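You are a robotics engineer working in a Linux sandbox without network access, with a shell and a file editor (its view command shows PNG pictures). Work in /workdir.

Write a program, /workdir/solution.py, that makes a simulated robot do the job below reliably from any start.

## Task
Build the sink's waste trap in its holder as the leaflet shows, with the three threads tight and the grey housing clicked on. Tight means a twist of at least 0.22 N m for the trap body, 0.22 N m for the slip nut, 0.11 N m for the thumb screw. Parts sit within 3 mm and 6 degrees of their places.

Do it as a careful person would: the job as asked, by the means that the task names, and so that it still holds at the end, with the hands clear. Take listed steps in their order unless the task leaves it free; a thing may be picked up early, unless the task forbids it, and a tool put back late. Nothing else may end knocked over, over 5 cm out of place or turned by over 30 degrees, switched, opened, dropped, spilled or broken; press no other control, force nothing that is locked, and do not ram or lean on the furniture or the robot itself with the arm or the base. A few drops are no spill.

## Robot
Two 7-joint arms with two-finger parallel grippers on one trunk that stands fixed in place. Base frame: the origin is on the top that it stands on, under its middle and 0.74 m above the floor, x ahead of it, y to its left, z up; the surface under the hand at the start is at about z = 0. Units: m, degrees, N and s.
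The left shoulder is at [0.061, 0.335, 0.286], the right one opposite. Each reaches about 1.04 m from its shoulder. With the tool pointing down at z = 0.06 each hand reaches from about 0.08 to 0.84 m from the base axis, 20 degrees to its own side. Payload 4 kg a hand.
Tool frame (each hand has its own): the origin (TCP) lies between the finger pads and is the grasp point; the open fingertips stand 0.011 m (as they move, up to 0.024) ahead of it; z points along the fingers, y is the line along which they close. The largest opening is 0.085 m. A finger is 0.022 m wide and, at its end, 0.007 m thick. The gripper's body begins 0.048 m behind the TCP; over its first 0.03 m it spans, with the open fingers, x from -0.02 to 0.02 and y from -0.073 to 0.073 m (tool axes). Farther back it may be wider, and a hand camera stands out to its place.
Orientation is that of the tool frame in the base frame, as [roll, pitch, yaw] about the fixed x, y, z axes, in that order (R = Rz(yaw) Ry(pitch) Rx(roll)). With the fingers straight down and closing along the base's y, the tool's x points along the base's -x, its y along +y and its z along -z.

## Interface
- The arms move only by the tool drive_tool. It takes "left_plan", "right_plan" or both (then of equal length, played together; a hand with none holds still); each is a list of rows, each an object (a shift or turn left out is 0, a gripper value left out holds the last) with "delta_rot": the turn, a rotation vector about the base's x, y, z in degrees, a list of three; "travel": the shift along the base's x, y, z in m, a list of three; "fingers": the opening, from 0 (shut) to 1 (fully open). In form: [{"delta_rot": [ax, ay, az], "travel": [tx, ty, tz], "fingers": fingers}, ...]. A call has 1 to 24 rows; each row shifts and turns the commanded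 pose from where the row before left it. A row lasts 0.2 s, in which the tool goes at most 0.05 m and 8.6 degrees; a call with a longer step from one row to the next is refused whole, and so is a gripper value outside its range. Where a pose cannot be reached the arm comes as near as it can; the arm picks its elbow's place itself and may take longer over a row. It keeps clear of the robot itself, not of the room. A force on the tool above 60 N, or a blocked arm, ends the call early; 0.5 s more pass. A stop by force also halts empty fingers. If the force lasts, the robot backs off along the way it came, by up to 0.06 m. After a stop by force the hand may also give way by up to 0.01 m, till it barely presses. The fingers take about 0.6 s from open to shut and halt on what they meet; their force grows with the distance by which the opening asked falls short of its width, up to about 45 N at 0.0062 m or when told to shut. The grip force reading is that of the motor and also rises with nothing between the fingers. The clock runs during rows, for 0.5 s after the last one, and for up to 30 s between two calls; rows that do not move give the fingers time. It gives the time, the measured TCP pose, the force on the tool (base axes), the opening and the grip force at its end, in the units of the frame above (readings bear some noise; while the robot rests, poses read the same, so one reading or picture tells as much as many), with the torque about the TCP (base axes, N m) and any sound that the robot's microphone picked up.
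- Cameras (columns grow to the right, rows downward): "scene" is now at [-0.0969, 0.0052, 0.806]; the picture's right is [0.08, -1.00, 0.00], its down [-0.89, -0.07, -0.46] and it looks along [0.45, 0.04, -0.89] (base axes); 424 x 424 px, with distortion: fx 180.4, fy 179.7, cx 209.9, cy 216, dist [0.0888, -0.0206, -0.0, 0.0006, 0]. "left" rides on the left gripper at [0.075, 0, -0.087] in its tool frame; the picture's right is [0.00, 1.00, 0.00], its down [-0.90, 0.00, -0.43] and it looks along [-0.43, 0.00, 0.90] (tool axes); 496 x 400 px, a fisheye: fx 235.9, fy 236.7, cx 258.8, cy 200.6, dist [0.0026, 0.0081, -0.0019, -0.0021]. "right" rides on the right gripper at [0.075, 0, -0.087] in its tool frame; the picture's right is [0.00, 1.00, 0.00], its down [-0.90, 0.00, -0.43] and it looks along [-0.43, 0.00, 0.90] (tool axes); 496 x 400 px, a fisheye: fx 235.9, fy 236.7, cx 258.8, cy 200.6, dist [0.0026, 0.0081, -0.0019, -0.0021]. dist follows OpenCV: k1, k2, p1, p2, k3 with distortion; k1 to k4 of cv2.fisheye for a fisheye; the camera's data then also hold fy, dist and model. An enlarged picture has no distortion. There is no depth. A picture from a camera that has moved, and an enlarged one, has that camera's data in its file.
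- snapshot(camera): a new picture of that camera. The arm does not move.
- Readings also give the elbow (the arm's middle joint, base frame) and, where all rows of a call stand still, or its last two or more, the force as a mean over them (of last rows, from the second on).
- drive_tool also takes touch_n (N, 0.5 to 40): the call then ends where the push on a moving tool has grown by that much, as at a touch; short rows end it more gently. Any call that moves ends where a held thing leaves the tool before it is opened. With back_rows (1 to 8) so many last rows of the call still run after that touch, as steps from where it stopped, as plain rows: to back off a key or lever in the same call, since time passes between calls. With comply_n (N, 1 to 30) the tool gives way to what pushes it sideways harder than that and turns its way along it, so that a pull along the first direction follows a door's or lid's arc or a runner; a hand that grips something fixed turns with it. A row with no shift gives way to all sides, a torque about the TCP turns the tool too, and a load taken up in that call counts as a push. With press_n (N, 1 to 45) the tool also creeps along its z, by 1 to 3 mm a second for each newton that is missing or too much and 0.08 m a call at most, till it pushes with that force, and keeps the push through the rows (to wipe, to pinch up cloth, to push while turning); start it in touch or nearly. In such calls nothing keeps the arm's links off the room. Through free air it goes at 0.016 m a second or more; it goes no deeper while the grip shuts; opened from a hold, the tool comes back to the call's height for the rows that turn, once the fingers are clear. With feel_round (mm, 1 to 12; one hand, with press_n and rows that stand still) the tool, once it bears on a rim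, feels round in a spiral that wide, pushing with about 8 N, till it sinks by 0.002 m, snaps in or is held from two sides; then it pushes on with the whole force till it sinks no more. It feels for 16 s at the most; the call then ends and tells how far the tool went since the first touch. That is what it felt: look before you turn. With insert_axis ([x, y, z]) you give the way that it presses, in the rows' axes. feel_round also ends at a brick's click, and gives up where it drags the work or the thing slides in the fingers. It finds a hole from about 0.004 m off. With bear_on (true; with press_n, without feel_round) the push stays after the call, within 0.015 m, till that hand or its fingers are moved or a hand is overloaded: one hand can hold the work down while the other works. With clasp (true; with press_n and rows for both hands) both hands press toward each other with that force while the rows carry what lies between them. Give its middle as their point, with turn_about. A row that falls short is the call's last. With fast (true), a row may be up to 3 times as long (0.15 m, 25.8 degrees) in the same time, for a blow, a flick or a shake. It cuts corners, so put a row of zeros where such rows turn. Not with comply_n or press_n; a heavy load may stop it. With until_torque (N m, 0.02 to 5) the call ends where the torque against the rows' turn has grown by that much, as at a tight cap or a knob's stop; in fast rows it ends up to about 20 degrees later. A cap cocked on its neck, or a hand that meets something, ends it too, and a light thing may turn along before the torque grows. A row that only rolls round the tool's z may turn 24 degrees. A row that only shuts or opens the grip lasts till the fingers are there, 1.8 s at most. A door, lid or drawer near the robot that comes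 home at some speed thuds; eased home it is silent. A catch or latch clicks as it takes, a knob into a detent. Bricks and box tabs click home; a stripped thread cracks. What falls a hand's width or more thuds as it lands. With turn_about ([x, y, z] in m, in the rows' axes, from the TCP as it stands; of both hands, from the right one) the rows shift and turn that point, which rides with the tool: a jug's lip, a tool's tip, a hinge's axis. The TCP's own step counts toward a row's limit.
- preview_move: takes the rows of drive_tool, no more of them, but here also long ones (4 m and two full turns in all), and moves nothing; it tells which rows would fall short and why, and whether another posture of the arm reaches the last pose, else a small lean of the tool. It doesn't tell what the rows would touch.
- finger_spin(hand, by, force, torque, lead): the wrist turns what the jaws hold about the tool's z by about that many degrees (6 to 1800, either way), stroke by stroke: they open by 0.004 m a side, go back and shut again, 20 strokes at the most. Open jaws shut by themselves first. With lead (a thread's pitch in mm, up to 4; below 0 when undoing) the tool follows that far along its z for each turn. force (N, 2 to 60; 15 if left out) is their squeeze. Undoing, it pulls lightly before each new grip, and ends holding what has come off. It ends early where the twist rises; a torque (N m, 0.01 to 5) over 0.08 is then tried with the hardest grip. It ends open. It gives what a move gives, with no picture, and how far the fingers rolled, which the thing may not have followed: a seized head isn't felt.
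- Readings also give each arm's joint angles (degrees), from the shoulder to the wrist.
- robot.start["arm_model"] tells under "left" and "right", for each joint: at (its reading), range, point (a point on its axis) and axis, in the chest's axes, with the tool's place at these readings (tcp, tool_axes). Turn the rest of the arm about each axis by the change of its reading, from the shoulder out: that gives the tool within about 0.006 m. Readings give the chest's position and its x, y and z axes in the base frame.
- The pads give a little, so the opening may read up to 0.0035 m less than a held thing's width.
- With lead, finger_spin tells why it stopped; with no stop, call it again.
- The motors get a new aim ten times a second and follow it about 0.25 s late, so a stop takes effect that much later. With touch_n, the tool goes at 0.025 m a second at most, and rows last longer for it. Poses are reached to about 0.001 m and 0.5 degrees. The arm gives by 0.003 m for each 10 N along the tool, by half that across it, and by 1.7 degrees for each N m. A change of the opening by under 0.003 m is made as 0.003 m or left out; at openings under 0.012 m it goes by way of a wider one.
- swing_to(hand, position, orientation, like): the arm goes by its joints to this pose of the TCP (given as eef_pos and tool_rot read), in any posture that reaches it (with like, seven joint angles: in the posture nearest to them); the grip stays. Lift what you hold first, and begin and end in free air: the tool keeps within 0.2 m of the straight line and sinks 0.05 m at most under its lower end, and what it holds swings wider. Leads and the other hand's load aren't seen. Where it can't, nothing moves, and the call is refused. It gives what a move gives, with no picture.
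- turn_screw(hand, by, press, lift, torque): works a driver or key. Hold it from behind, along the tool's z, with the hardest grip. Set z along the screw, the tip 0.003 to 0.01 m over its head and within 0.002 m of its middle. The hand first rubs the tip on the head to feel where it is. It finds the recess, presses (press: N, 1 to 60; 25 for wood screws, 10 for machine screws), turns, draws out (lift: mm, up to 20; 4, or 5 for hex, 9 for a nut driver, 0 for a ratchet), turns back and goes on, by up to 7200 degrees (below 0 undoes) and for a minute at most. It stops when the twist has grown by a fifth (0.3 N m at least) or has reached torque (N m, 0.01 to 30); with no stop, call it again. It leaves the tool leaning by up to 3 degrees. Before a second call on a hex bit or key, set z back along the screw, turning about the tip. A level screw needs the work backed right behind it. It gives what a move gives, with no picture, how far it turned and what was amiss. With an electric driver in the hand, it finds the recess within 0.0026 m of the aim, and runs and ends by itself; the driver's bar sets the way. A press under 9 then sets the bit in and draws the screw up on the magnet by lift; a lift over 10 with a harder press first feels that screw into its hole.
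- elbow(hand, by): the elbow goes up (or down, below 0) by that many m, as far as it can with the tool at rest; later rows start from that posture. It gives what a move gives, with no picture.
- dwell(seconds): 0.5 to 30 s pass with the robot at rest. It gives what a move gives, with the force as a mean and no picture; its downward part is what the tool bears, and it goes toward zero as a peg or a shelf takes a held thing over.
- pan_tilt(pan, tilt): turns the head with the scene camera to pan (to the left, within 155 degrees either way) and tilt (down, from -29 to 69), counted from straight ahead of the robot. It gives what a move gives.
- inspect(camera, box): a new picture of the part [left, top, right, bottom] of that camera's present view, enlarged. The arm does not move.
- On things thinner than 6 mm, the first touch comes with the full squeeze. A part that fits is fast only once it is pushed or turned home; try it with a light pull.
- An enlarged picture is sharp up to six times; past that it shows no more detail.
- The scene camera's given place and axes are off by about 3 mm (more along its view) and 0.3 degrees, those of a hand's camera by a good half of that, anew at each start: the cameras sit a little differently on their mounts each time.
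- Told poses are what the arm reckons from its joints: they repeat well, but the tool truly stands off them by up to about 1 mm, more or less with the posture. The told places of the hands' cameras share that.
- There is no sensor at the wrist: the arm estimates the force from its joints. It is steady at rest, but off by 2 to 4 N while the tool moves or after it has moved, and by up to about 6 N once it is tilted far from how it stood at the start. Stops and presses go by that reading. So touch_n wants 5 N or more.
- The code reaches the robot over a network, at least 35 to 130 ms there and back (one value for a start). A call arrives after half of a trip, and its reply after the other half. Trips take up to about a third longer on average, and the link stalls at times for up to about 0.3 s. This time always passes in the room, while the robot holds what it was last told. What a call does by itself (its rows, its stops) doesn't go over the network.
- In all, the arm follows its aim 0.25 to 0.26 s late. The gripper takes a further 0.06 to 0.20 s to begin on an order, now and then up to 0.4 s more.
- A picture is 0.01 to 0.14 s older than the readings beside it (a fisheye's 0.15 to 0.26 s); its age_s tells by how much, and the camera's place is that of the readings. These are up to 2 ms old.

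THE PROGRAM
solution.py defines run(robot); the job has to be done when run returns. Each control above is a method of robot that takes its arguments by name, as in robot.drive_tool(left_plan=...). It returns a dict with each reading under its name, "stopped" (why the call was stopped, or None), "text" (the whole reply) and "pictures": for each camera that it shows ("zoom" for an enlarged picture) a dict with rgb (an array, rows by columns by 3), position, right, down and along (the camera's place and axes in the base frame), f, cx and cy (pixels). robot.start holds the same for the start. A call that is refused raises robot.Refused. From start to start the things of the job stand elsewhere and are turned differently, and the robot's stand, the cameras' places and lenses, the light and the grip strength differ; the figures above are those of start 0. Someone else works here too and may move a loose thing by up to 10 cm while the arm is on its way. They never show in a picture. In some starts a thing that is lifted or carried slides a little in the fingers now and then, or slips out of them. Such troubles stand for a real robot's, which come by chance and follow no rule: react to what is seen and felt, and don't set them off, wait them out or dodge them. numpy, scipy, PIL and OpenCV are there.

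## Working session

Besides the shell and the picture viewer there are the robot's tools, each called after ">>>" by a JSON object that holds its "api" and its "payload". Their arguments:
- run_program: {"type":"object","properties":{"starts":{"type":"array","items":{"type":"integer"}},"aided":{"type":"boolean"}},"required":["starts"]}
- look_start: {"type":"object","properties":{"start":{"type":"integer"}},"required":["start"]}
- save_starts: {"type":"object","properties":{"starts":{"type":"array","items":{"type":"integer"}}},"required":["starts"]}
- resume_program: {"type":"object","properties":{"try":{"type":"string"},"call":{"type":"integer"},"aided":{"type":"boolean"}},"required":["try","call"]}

Start 0 reads:
t: 0.0
left_eef_pos: [0.4432, 0.1234, 0.2499]
left_tool_rot: [-180.0, 0.0, -179.9]
left_wrist_force: [0.0, 0.0, 0.0]
left_moment: [0.0, 0.0, 0.0]
left_gripper_width: 0.0851
left_gripper_force: 0.0
left_joint angles: [6.8, 23.3, -30.7, 91.7, 12.6, 68.5, 139.9]
left_elbow: [0.223, 0.317, 0.674]
right_eef_pos: [0.4965, -0.2212, 0.2462]
right_tool_rot: [179.9, 0.1, -180.0]
right_wrist_force: [0.0, 0.0, 0.0]
right_moment: [0.0, 0.0, 0.0]
right_gripper_width: 0.0851
right_gripper_force: 0.1
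right_joint angles: [-18.1, 30.5, -50.2, 89.1, 24.2, 71.7, 144.1]
right_elbow: [0.2568, -0.402, 0.6511]
chest position: [0.0, 0.0002, 0.2857]
chest axes: [[1.0, 0.0004, 0.0], [-0.0004, 1.0, 0.0], [0.0, 0.0, 1.0]]
head pan, tilt: [4.7, 62.9]
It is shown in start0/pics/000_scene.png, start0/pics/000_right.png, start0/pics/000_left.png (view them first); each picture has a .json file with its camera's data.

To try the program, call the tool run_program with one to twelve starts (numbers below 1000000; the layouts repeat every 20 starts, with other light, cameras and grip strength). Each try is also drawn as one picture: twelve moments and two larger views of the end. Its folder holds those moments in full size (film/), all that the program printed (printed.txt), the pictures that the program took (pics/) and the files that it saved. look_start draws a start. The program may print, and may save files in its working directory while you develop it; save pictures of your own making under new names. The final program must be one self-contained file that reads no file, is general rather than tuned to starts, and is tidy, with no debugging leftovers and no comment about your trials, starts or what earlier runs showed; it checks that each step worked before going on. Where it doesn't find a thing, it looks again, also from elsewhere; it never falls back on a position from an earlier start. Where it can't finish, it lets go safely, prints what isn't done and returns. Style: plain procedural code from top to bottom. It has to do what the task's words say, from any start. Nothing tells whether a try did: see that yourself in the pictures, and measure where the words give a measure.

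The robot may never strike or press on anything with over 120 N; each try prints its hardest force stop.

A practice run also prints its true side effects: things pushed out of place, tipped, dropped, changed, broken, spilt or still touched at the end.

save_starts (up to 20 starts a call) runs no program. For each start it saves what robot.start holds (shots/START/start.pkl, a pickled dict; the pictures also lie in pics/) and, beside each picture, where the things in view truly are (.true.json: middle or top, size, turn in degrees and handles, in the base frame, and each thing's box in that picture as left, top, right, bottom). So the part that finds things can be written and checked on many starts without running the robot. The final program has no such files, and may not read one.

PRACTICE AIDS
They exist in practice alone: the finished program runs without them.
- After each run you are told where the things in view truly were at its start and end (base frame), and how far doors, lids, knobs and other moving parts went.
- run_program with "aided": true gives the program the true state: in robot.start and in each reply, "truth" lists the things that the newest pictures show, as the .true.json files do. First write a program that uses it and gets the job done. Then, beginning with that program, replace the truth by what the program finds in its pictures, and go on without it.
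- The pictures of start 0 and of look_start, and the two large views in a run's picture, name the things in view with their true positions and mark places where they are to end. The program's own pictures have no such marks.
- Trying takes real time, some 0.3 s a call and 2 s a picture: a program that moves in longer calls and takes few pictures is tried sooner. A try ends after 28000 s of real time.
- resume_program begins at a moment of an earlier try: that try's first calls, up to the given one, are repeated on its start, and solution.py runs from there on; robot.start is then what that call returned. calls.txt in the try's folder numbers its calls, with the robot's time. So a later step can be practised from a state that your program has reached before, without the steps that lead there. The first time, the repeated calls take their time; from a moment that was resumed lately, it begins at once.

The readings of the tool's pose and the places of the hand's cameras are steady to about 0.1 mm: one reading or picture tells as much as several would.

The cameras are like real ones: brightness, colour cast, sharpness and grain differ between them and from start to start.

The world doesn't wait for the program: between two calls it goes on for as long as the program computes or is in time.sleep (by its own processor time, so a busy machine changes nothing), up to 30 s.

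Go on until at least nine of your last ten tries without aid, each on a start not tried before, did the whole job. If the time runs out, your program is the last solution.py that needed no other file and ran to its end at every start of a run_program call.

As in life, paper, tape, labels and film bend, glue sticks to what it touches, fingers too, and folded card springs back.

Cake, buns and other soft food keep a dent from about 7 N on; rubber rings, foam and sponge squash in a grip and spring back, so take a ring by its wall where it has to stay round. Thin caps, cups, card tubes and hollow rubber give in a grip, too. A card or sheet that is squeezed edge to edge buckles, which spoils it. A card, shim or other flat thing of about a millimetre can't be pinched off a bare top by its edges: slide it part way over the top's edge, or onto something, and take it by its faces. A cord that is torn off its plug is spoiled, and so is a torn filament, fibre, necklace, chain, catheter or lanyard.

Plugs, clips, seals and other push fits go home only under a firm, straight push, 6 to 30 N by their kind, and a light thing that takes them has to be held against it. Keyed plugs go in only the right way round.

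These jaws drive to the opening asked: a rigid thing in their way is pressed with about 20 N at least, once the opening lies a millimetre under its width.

```bash
cd /workdir; ls -laR . | head -60; cat start0/pics/*.json; nproc; free -g; python3 -c "import cv2, scipy, numpy; print(cv2.__version__, scipy.__version__, numpy.__version__)"; pip list 2>/dev/null
```

```text
.:
total 16
drwxr-xr-x  4 agent agent 4096 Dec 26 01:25 .
drwxr-xr-x 22 root  root  4096 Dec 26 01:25 ..
drwxr-xr-x  2 agent agent 4096 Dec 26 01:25 pics
drwxr-xr-x  3 agent agent 4096 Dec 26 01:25 start0

./pics:
total 8
drwxr-xr-x 2 agent agent 4096 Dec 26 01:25 .
drwxr-xr-x 4 agent agent 4096 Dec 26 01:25 ..

./start0:
total 12
drwxr-xr-x 3 agent agent 4096 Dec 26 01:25 .
drwxr-xr-x 4 agent agent 4096 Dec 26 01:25 ..
drwxr-xr-x 2 agent agent 4096 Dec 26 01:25 pics

./start0/pics:
total 932
drwxr-xr-x 2 agent agent   4096 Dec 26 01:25 .
drwxr-xr-x 3 agent agent   4096 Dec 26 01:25 ..
-rw-r--r-- 1 agent agent    272 Jan  1  1970 000_left.json
-rw-r--r-- 1 agent agent 299740 Jan  1  1970 000_left.png
-rw-r--r-- 1 agent agent    273 Jan  1  1970 000_right.json
-rw-r--r-- 1 agent agent 348770 Jan  1  1970 000_right.png
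-rw-r--r-- 1 agent agent    274 Jan  1  1970 000_scene.json
-rw-r--r-- 1 agent agent 274958 Jan  1  1970 000_scene.png
{"position": [0.3681, 0.1226, 0.3375], "right": [-0.0009, 1.0, -0.0014], "down": [0.9024, 0.0014, 0.431], "along": [0.431, -0.0009, -0.9024], "f": 235.9, "cx": 258.8, "cy": 200.6, "fy": 236.7, "dist": [0.0026, 0.0081, -0.0019, -0.0021], "model": "fisheye", "age_s": 0.199}{"position": [0.4213, -0.2215, 0.3332], "right": [0.0007, 1.0, 0.0005], "down": [0.9017, -0.0008, 0.4324], "along": [0.4324, 0.0002, -0.9017], "f": 235.9, "cx": 258.8, "cy": 200.6, "fy": 236.7, "dist": [0.0026, 0.0081, -0.0019, -0.0021], "model": "fisheye", "age_s": 0.201}{"position": [-0.0969, 0.0052, 0.806], "right": [0.0825, -0.9966, 0.0], "down": [-0.8871, -0.0734, -0.4557], "along": [0.4542, 0.0376, -0.8901], "f": 180.4, "cx": 209.9, "cy": 216.0, "fy": 179.7, "dist": [0.0888, -0.0206, -0.0, 0.0006, 0], "model": "radial", "age_s": 0.032}2
               total        used        free      shared  buff/cache   available
Mem:               3           0           3           0           0           3
Swap:              0           0           0
4.12.0 1.16.1 2.3.5
```

View /workdir/start0/pics/000_scene.png

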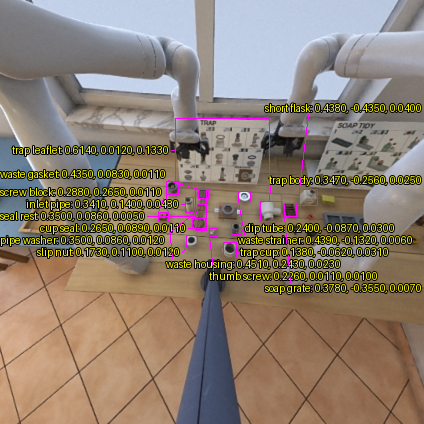

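View /workdir/start0/pics/000_right.png

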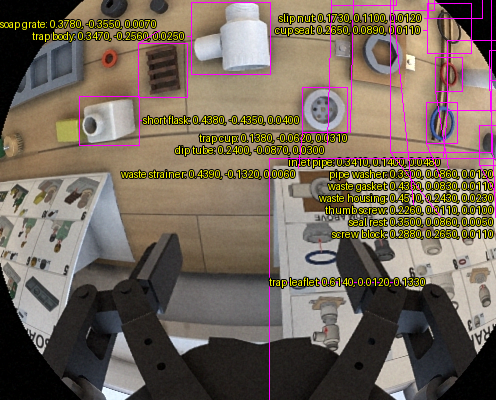

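View /workdir/start0/pics/000_left.png

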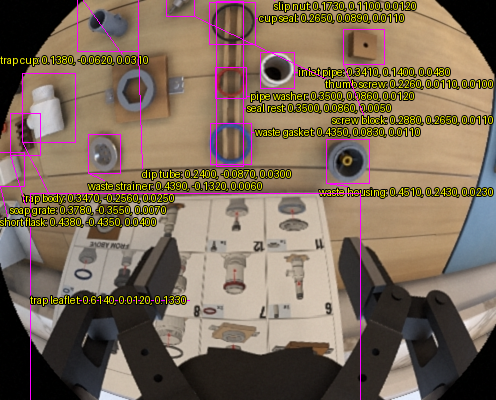

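>>> {"api": "save_starts", "payload": {"starts": [0,1,2,3,4,5,6,7,8,9,10,11,12,13,14,15,16,17,18,19]}}

```text
shots/0: start.pkl, pics/000_scene.true.json, pics/000_right.true.json, pics/000_left.true.json
shots/1: start.pkl, pics/000_scene.true.json, pics/000_right.true.json, pics/000_left.true.json
shots/2: start.pkl, pics/000_scene.true.json, pics/000_right.true.json, pics/000_left.true.json
shots/3: start.pkl, pics/000_scene.true.json, pics/000_right.true.json, pics/000_left.true.json
shots/4: start.pkl, pics/000_scene.true.json, pics/000_right.true.json, pics/000_left.true.json
shots/5: start.pkl, pics/000_scene.true.json, pics/000_right.true.json, pics/000_left.true.json
shots/6: start.pkl, pics/000_scene.true.json, pics/000_right.true.json, pics/000_left.true.json
shots/7: start.pkl, pics/000_scene.true.json, pics/000_right.true.json, pics/000_left.true.json
shots/8: start.pkl, pics/000_scene.true.json, pics/000_right.true.json, pics/000_left.true.json
shots/9: start.pkl, pics/000_scene.true.json, pics/000_right.true.json, pics/000_left.true.json
shots/10: start.pkl, pics/000_scene.true.json, pics/000_right.true.json, pics/000_left.true.json
shots/11: start.pkl, pics/000_scene.true.json, pics/000_right.true.json, pics/000_left.true.json
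shots/12: start.pkl, pics/000_scene.true.json, pics/000_right.true.json, pics/000_left.true.json
shots/13: start.pkl, pics/000_scene.true.json, pics/000_right.true.json, pics/000_left.true.json
shots/14: start.pkl, pics/000_scene.true.json, pics/000_right.true.json, pics/000_left.true.json
shots/15: start.pkl, pics/000_scene.true.json, pics/000_right.true.json, pics/000_left.true.json
shots/16: start.pkl, pics/000_scene.true.json, pics/000_right.true.json, pics/000_left.true.json
shots/17: start.pkl, pics/000_scene.true.json, pics/000_right.true.json, pics/000_left.true.json
shots/18: start.pkl, pics/000_scene.true.json, pics/000_right.true.json, pics/000_left.true.json
shots/19: start.pkl, pics/000_scene.true.json, pics/000_right.true.json, pics/000_left.true.json
```

>>> {"api": "look_start", "payload": {"start": 1}}

```text
t: 0.0
left_eef_pos: [0.4257, 0.6201, 0.2641]
left_tool_rot: [-179.9, 0.0, 180.0]
left_wrist_force: [0.0, 0.0, 0.0]
left_moment: [0.0, 0.0, 0.0]
left_gripper_width: 0.0851
left_gripper_force: 0.1
left_joint angles: [-27.3, 23.8, 16.9, 85.1, -7.1, 72.3, -134.9]
left_elbow: [0.2099, 0.4128, 0.67]
right_eef_pos: [0.3746, 0.0358, 0.3226]
right_tool_rot: [-180.0, 0.0, 180.0]
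right_wrist_force: [0.0, 0.0, 0.0]
right_moment: [0.0, 0.0, 0.0]
right_gripper_width: 0.0851
right_gripper_force: 0.1
right_joint angles: [49.0, 23.9, -0.2, 73.1, 0.1, 82.9, 130.8]
right_elbow: [0.176, -0.205, 0.671]
chest position: [0.0002, -0.0001, 0.2859]
chest axes: [[1.0, 0.0, 0.0], [0.0, 1.0, 0.0], [0.0, 0.0, 1.0]]
head pan, tilt: [31.3, 64.6]
pictures: runs/002_start1/pics/000_scene.png, runs/002_start1/pics/000_right.png, runs/002_start1/pics/000_left.png
```

```bash
cd /workdir; ls shots/0 shots/0/pics; python3 -c "
import json
for c in ['scene','left']:
    d=json.load(open(f'shots/0/pics/000_{c}.true.json'))
    print(type(d))
    if isinstance(d,dict):
        for k,v in d.items(): print(k,v)
    else:
        for v in d: print(v)
import pickle
s=pickle.load(open('shots/0/start.pkl','rb'))
for k,v in s.items():
    if k=='pictures': print(k,{a:list(b.keys()) for a,b in v.items()})
    else: print(k,v)
"
```

```text
shots/0:
pics
start.pkl

shots/0/pics:
000_left.json
000_left.png
000_left.true.json
000_right.json
000_right.png
000_right.true.json
000_scene.json
000_scene.png
000_scene.true.json
<class 'dict'>
time_s 0.0
things [{'name': 'trap cup', 'centre': [0.138, -0.062, 0.031], 'size': [0.056, 0.056, 0.062], 'yaw': -163.0, 'tilt': 0, 'foot_top_z': [0.0, 0.062], 'box': [223, 242, 236, 257]}, {'name': 'cup seal', 'centre': [0.265, 0.089, 0.011], 'size': [0.056, 0.056, 0.004], 'yaw': -92.0, 'tilt': 0, 'foot_top_z': [0.009, 0.013], 'box': [192, 218, 205, 228]}, {'name': 'dip tube', 'centre': [0.24, -0.087, 0.03], 'size': [0.048, 0.048, 0.06], 'yaw': 105.0, 'tilt': 0, 'foot_top_z': [0.0, 0.06], 'box': [231, 223, 241, 234]}, {'name': 'inlet pipe', 'centre': [0.341, 0.14, 0.048], 'size': [0.031, 0.031, 0.096], 'yaw': -9.0, 'tilt': 0, 'foot_top_z': [0.0, 0.096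], 'box': [185, 197, 193, 212]}, {'name': 'pipe washer', 'centre': [0.35, 0.086, 0.012], 'size': [0.039, 0.039, 0.006], 'yaw': -92.0, 'tilt': 0, 'foot_top_z': [0.009, 0.015], 'box': [197, 204, 205, 211]}, {'name': 'waste gasket', 'centre': [0.435, 0.083, 0.011], 'size': [0.057, 0.057, 0.004], 'yaw': -92.0, 'tilt': 0, 'foot_top_z': [0.009, 0.014], 'box': [198, 189, 208, 198]}, {'name': 'waste strainer', 'centre': [0.439, -0.132, 0.006], 'size': [0.058, 0.058, 0.012], 'yaw': 93.0, 'tilt': 0, 'foot_top_z': [0.0, 0.012], 'box': [238, 191, 250, 201]}, {'name': 'trap body', 'centre': [0.347, -0.256, 0.025], 'size': [0.089, 0.056, 0.082], 'yaw': -86.0, 'tilt': 90, 'foot_top_z': [-0.012, 0.062], 'box': [260, 201, 281, 221]}, {'name': 'slip nut', 'centre': [0.173, 0.11, 0.012], 'size': [0.049, 0.049, 0.024], 'yaw': 148.0, 'tilt': 0, 'foot_top_z': [0.0, 0.024], 'box': [186, 235, 197, 247]}, {'name': 'waste housing', 'centre': [0.451, 0.243, 0.023], 'size': [0.057, 0.057, 0.046], 'yaw': -177.0, 'tilt': 0, 'foot_top_z': [0.0, 0.046], 'box': [166, 181, 178, 194]}, {'name': 'thumb screw', 'centre': [0.226, 0.011, 0.01], 'size': [0.02, 0.02, 0.041], 'yaw': -39.0, 'tilt': 90, 'foot_top_z': [0.0, 0.02], 'box': [209, 228, 217, 236]}, {'name': 'trap leaflet', 'centre': [0.614, 0.012, 0.133], 'size': [0.42, 0.193, 0.265], 'yaw': -88.0, 'tilt': 0, 'foot_top_z': [0.0, 0.265], 'box': [175, 118, 269, 185]}, {'name': 'seal rest', 'centre': [0.35, 0.086, 0.005], 'size': [0.022, 0.235, 0.009], 'yaw': -92.0, 'tilt': 0, 'foot_top_z': [0.0, 0.009], 'box': [195, 189, 206, 230]}, {'name': 'soap grate', 'centre': [0.378, -0.355, 0.007], 'size': [0.042, 0.064, 0.014], 'yaw': -86.0, 'tilt': 0, 'foot_top_z': [0.0, 0.014], 'box': [284, 203, 296, 216]}, {'name': 'short flask', 'centre': [0.438, -0.435, 0.04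], 'size': [0.052, 0.052, 0.08], 'yaw': -90.0, 'tilt': 0, 'foot_top_z': [0.0, 0.08], 'box': [299, 189, 317, 205]}, {'name': 'screw block', 'centre': [0.288, 0.265, 0.011], 'size': [0.036, 0.036, 0.022], 'yaw': -90.0, 'tilt': 0, 'foot_top_z': [0.0, 0.022], 'box': [158, 212, 168, 221]}]
<class 'dict'>
time_s 0.0
things [{'name': 'trap cup', 'centre': [0.138, -0.062, 0.031], 'size': [0.056, 0.056, 0.062], 'yaw': -163.0, 'tilt': 0, 'foot_top_z': [0.0, 0.062], 'box': [82, -58, 162, -1]}, {'name': 'cup seal', 'centre': [0.265, 0.089, 0.011], 'size': [0.056, 0.056, 0.004], 'yaw': -92.0, 'tilt': 0, 'foot_top_z': [0.009, 0.013], 'box': [209, 2, 255, 44]}, {'name': 'dip tube', 'centre': [0.24, -0.087, 0.03], 'size': [0.048, 0.048, 0.06], 'yaw': 105.0, 'tilt': 0, 'foot_top_z': [0.0, 0.06], 'box': [77, -4, 138, 51]}, {'name': 'inlet pipe', 'centre': [0.341, 0.14, 0.048], 'size': [0.031, 0.031, 0.096], 'yaw': -9.0, 'tilt': 0, 'foot_top_z': [0.0, 0.096], 'box': [260, 52, 294, 88]}, {'name': 'pipe washer', 'centre': [0.35, 0.086, 0.012], 'size': [0.039, 0.039, 0.006], 'yaw': -92.0, 'tilt': 0, 'foot_top_z': [0.009, 0.015], 'box': [215, 67, 246, 98]}, {'name': 'waste gasket', 'centre': [0.435, 0.083, 0.011], 'size': [0.057, 0.057, 0.004], 'yaw': -92.0, 'tilt': 0, 'foot_top_z': [0.009, 0.014], 'box': [210, 123, 251, 164]}, {'name': 'waste strainer', 'centre': [0.439, -0.132, 0.006], 'size': [0.058, 0.058, 0.012], 'yaw': 93.0, 'tilt': 0, 'foot_top_z': [0.0, 0.012], 'box': [88, 134, 120, 173]}, {'name': 'trap body', 'centre': [0.347, -0.256, 0.025], 'size': [0.089, 0.056, 0.082], 'yaw': -86.0, 'tilt': 90, 'foot_top_z': [-0.012, 0.062], 'box': [22, 73, 75, 142]}, {'name': 'slip nut', 'centre': [0.173, 0.11, 0.012], 'size': [0.049, 0.049, 0.024], 'yaw': 148.0, 'tilt': 0, 'foot_top_z': [0.0, 0.024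], 'box': [228, -52, 270, -17]}, {'name': 'waste housing', 'centre': [0.451, 0.243, 0.023], 'size': [0.057, 0.057, 0.046], 'yaw': -177.0, 'tilt': 0, 'foot_top_z': [0.0, 0.046], 'box': [326, 139, 369, 183]}, {'name': 'thumb screw', 'centre': [0.226, 0.011, 0.01], 'size': [0.02, 0.02, 0.041], 'yaw': -39.0, 'tilt': 90, 'foot_top_z': [0.0, 0.02], 'box': [166, -13, 194, 16]}, {'name': 'trap leaflet', 'centre': [0.614, 0.012, 0.133], 'size': [0.42, 0.193, 0.265], 'yaw': -88.0, 'tilt': 0, 'foot_top_z': [0.0, 0.265], 'box': [30, 193, 360, 409]}, {'name': 'seal rest', 'centre': [0.35, 0.086, 0.005], 'size': [0.022, 0.235, 0.009], 'yaw': -92.0, 'tilt': 0, 'foot_top_z': [0.0, 0.009], 'box': [216, 1, 243, 166]}, {'name': 'soap grate', 'centre': [0.378, -0.355, 0.007], 'size': [0.042, 0.064, 0.014], 'yaw': -86.0, 'tilt': 0, 'foot_top_z': [0.0, 0.014], 'box': [10, 113, 40, 155]}, {'name': 'short flask', 'centre': [0.438, -0.435, 0.04], 'size': [0.052, 0.052, 0.08], 'yaw': -90.0, 'tilt': 0, 'foot_top_z': [0.0, 0.08], 'box': [-10, 152, 24, 186]}, {'name': 'screw block', 'centre': [0.288, 0.265, 0.011], 'size': [0.036, 0.036, 0.022], 'yaw': -90.0, 'tilt': 0, 'foot_top_z': [0.0, 0.022], 'box': [343, 29, 384, 64]}]
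stopped None
text t: 0.0
left_eef_pos: [0.4432, 0.1234, 0.2499]
left_tool_rot: [-180.0, 0.0, -179.9]
left_wrist_force: [0.0, 0.0, 0.0]
left_moment: [0.0, 0.0, 0.0]
left_gripper_width: 0.0851
left_gripper_force: 0.0
left_joint angles: [6.8, 23.3, -30.7, 91.7, 12.6, 68.5, 139.9]
left_elbow: [0.223, 0.317, 0.674]
right_eef_pos: [0.4965, -0.2212, 0.2462]
right_tool_rot: [179.9, 0.1, -180.0]
right_wrist_force: [0.0, 0.0, 0.0]
right_moment: [0.0, 0.0, 0.0]
right_gripper_width: 0.0851
right_gripper_force: 0.1
right_joint angles: [-18.1, 30.5, -50.2, 89.1, 24.2, 71.7, 144.1]
right_elbow: [0.2568, -0.402, 0.6511]
chest position: [0.0, 0.0002, 0.2857]
chest axes: [[1.0, 0.0004, 0.0], [-0.0004, 1.0, 0.0], [0.0, 0.0, 1.0]]
head pan, tilt: [4.7, 62.9]
t 0.0
left_eef_pos [0.4432, 0.1234, 0.2499]
left_tool_rot [-180.0, 0.0, -179.9]
left_wrist_force [0.0, 0.0, 0.0]
left_moment [0.0, 0.0, 0.0]
left_gripper_width 0.0851
left_gripper_force 0.0
left_joint angles [6.8, 23.3, -30.7, 91.7, 12.6, 68.5, 139.9]
left_elbow [0.223, 0.317, 0.674]
right_eef_pos [0.4965, -0.2212, 0.2462]
right_tool_rot [179.9, 0.1, -180.0]
right_wrist_force [0.0, 0.0, 0.0]
right_moment [0.0, 0.0, 0.0]
right_gripper_width 0.0851
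right_gripper_force 0.1
right_joint angles [-18.1, 30.5, -50.2, 89.1, 24.2, 71.7, 144.1]
right_elbow [0.2568, -0.402, 0.6511]
chest position [0.0, 0.0002, 0.2857]
chest axes [[1.0, 0.0004, 0.0], [-0.0004, 1.0, 0.0], [0.0, 0.0, 1.0]]
head pan, tilt [4.7, 62.9]
pictures {'scene': ['position', 'right', 'down', 'along', 'f', 'cx', 'cy', 'fy', 'dist', 'model', 'age_s', 'rgb'], 'right': ['position', 'right', 'down', 'along', 'f', 'cx', 'cy', 'fy', 'dist', 'model', 'age_s', 'rgb'], 'left': ['position', 'right', 'down', 'along', 'f', 'cx', 'cy', 'fy', 'dist', 'model', 'age_s', 'rgb']}
arm_model {'left': {'at': [6.84, 23.31, -30.66, 91.65, 12.56, 68.5, 139.88], 'range': [[-175.0, 175.0], [-126.0, 126.0], [-175.0, 175.0], [2.0, 145.0], [-175.0, 175.0], [-117.0, 117.0], [-175.0, 175.0]], 'point': [[0.06, 0.33, -0.1283], [0.0606, 0.3353, 0.0], [0.1441, 0.3317, 0.1932], [0.2231, 0.3167, 0.3877], [0.3679, 0.1868, 0.3126], [0.4432, 0.1232, 0.2738], [0.4431, 0.1232, 0.1063]], 'axis': [[0.0, 0.0, -1.0], [0.1192, 0.9929, 0.0], [0.3929, -0.0472, 0.9184], [0.5675, 0.7982, -0.2018], [0.7119, -0.5989, -0.3667], [0.6439, 0.7651, 0.0005], [0.0002, 0.0005, -1.0]], 'slides': [False, False, False, False, False, False, False], 'tcp': [0.4431, 0.1233, -0.0358], 'tool_axes': [[-1.0, -0.0007, -0.0002], [-0.0007, 1.0, 0.0005], [0.0002, 0.0005, -1.0]]}, 'right': {'at': [-18.15, 30.5, -50.24, 89.09, 24.18, 71.72, 144.15], 'range': [[-175.0, 175.0], [-126.0, 126.0], [-175.0, 175.0], [2.0, 145.0], [-175.0, 175.0], [-117.0, 117.0], [-175.0, 175.0]], 'point': [[0.06, -0.33, -0.1283], [0.0583, -0.3351, 0.0], [0.1578, -0.3744, 0.1813], [0.2566, -0.4025, 0.365], [0.4144, -0.2813, 0.3027], [0.496, -0.2223, 0.2698], [0.4962, -0.2217, 0.1023]], 'axis': [[0.0, 0.0, 1.0], [0.3114, 0.9503, 0.0], [-0.4823, 0.1581, -0.8616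], [-0.4302, 0.814, 0.3902], [-0.7706, -0.5563, 0.3109], [-0.5851, 0.811, 0.001], [-0.0018, -0.0025, 1.0]], 'slides': [False, False, False, False, False, False, False], 'tcp': [0.4964, -0.2214, -0.0397], 'tool_axes': [[-1.0, 0.0008, -0.0018], [0.0008, 1.0, 0.0025], [0.0018, 0.0025, -1.0]]}}
```

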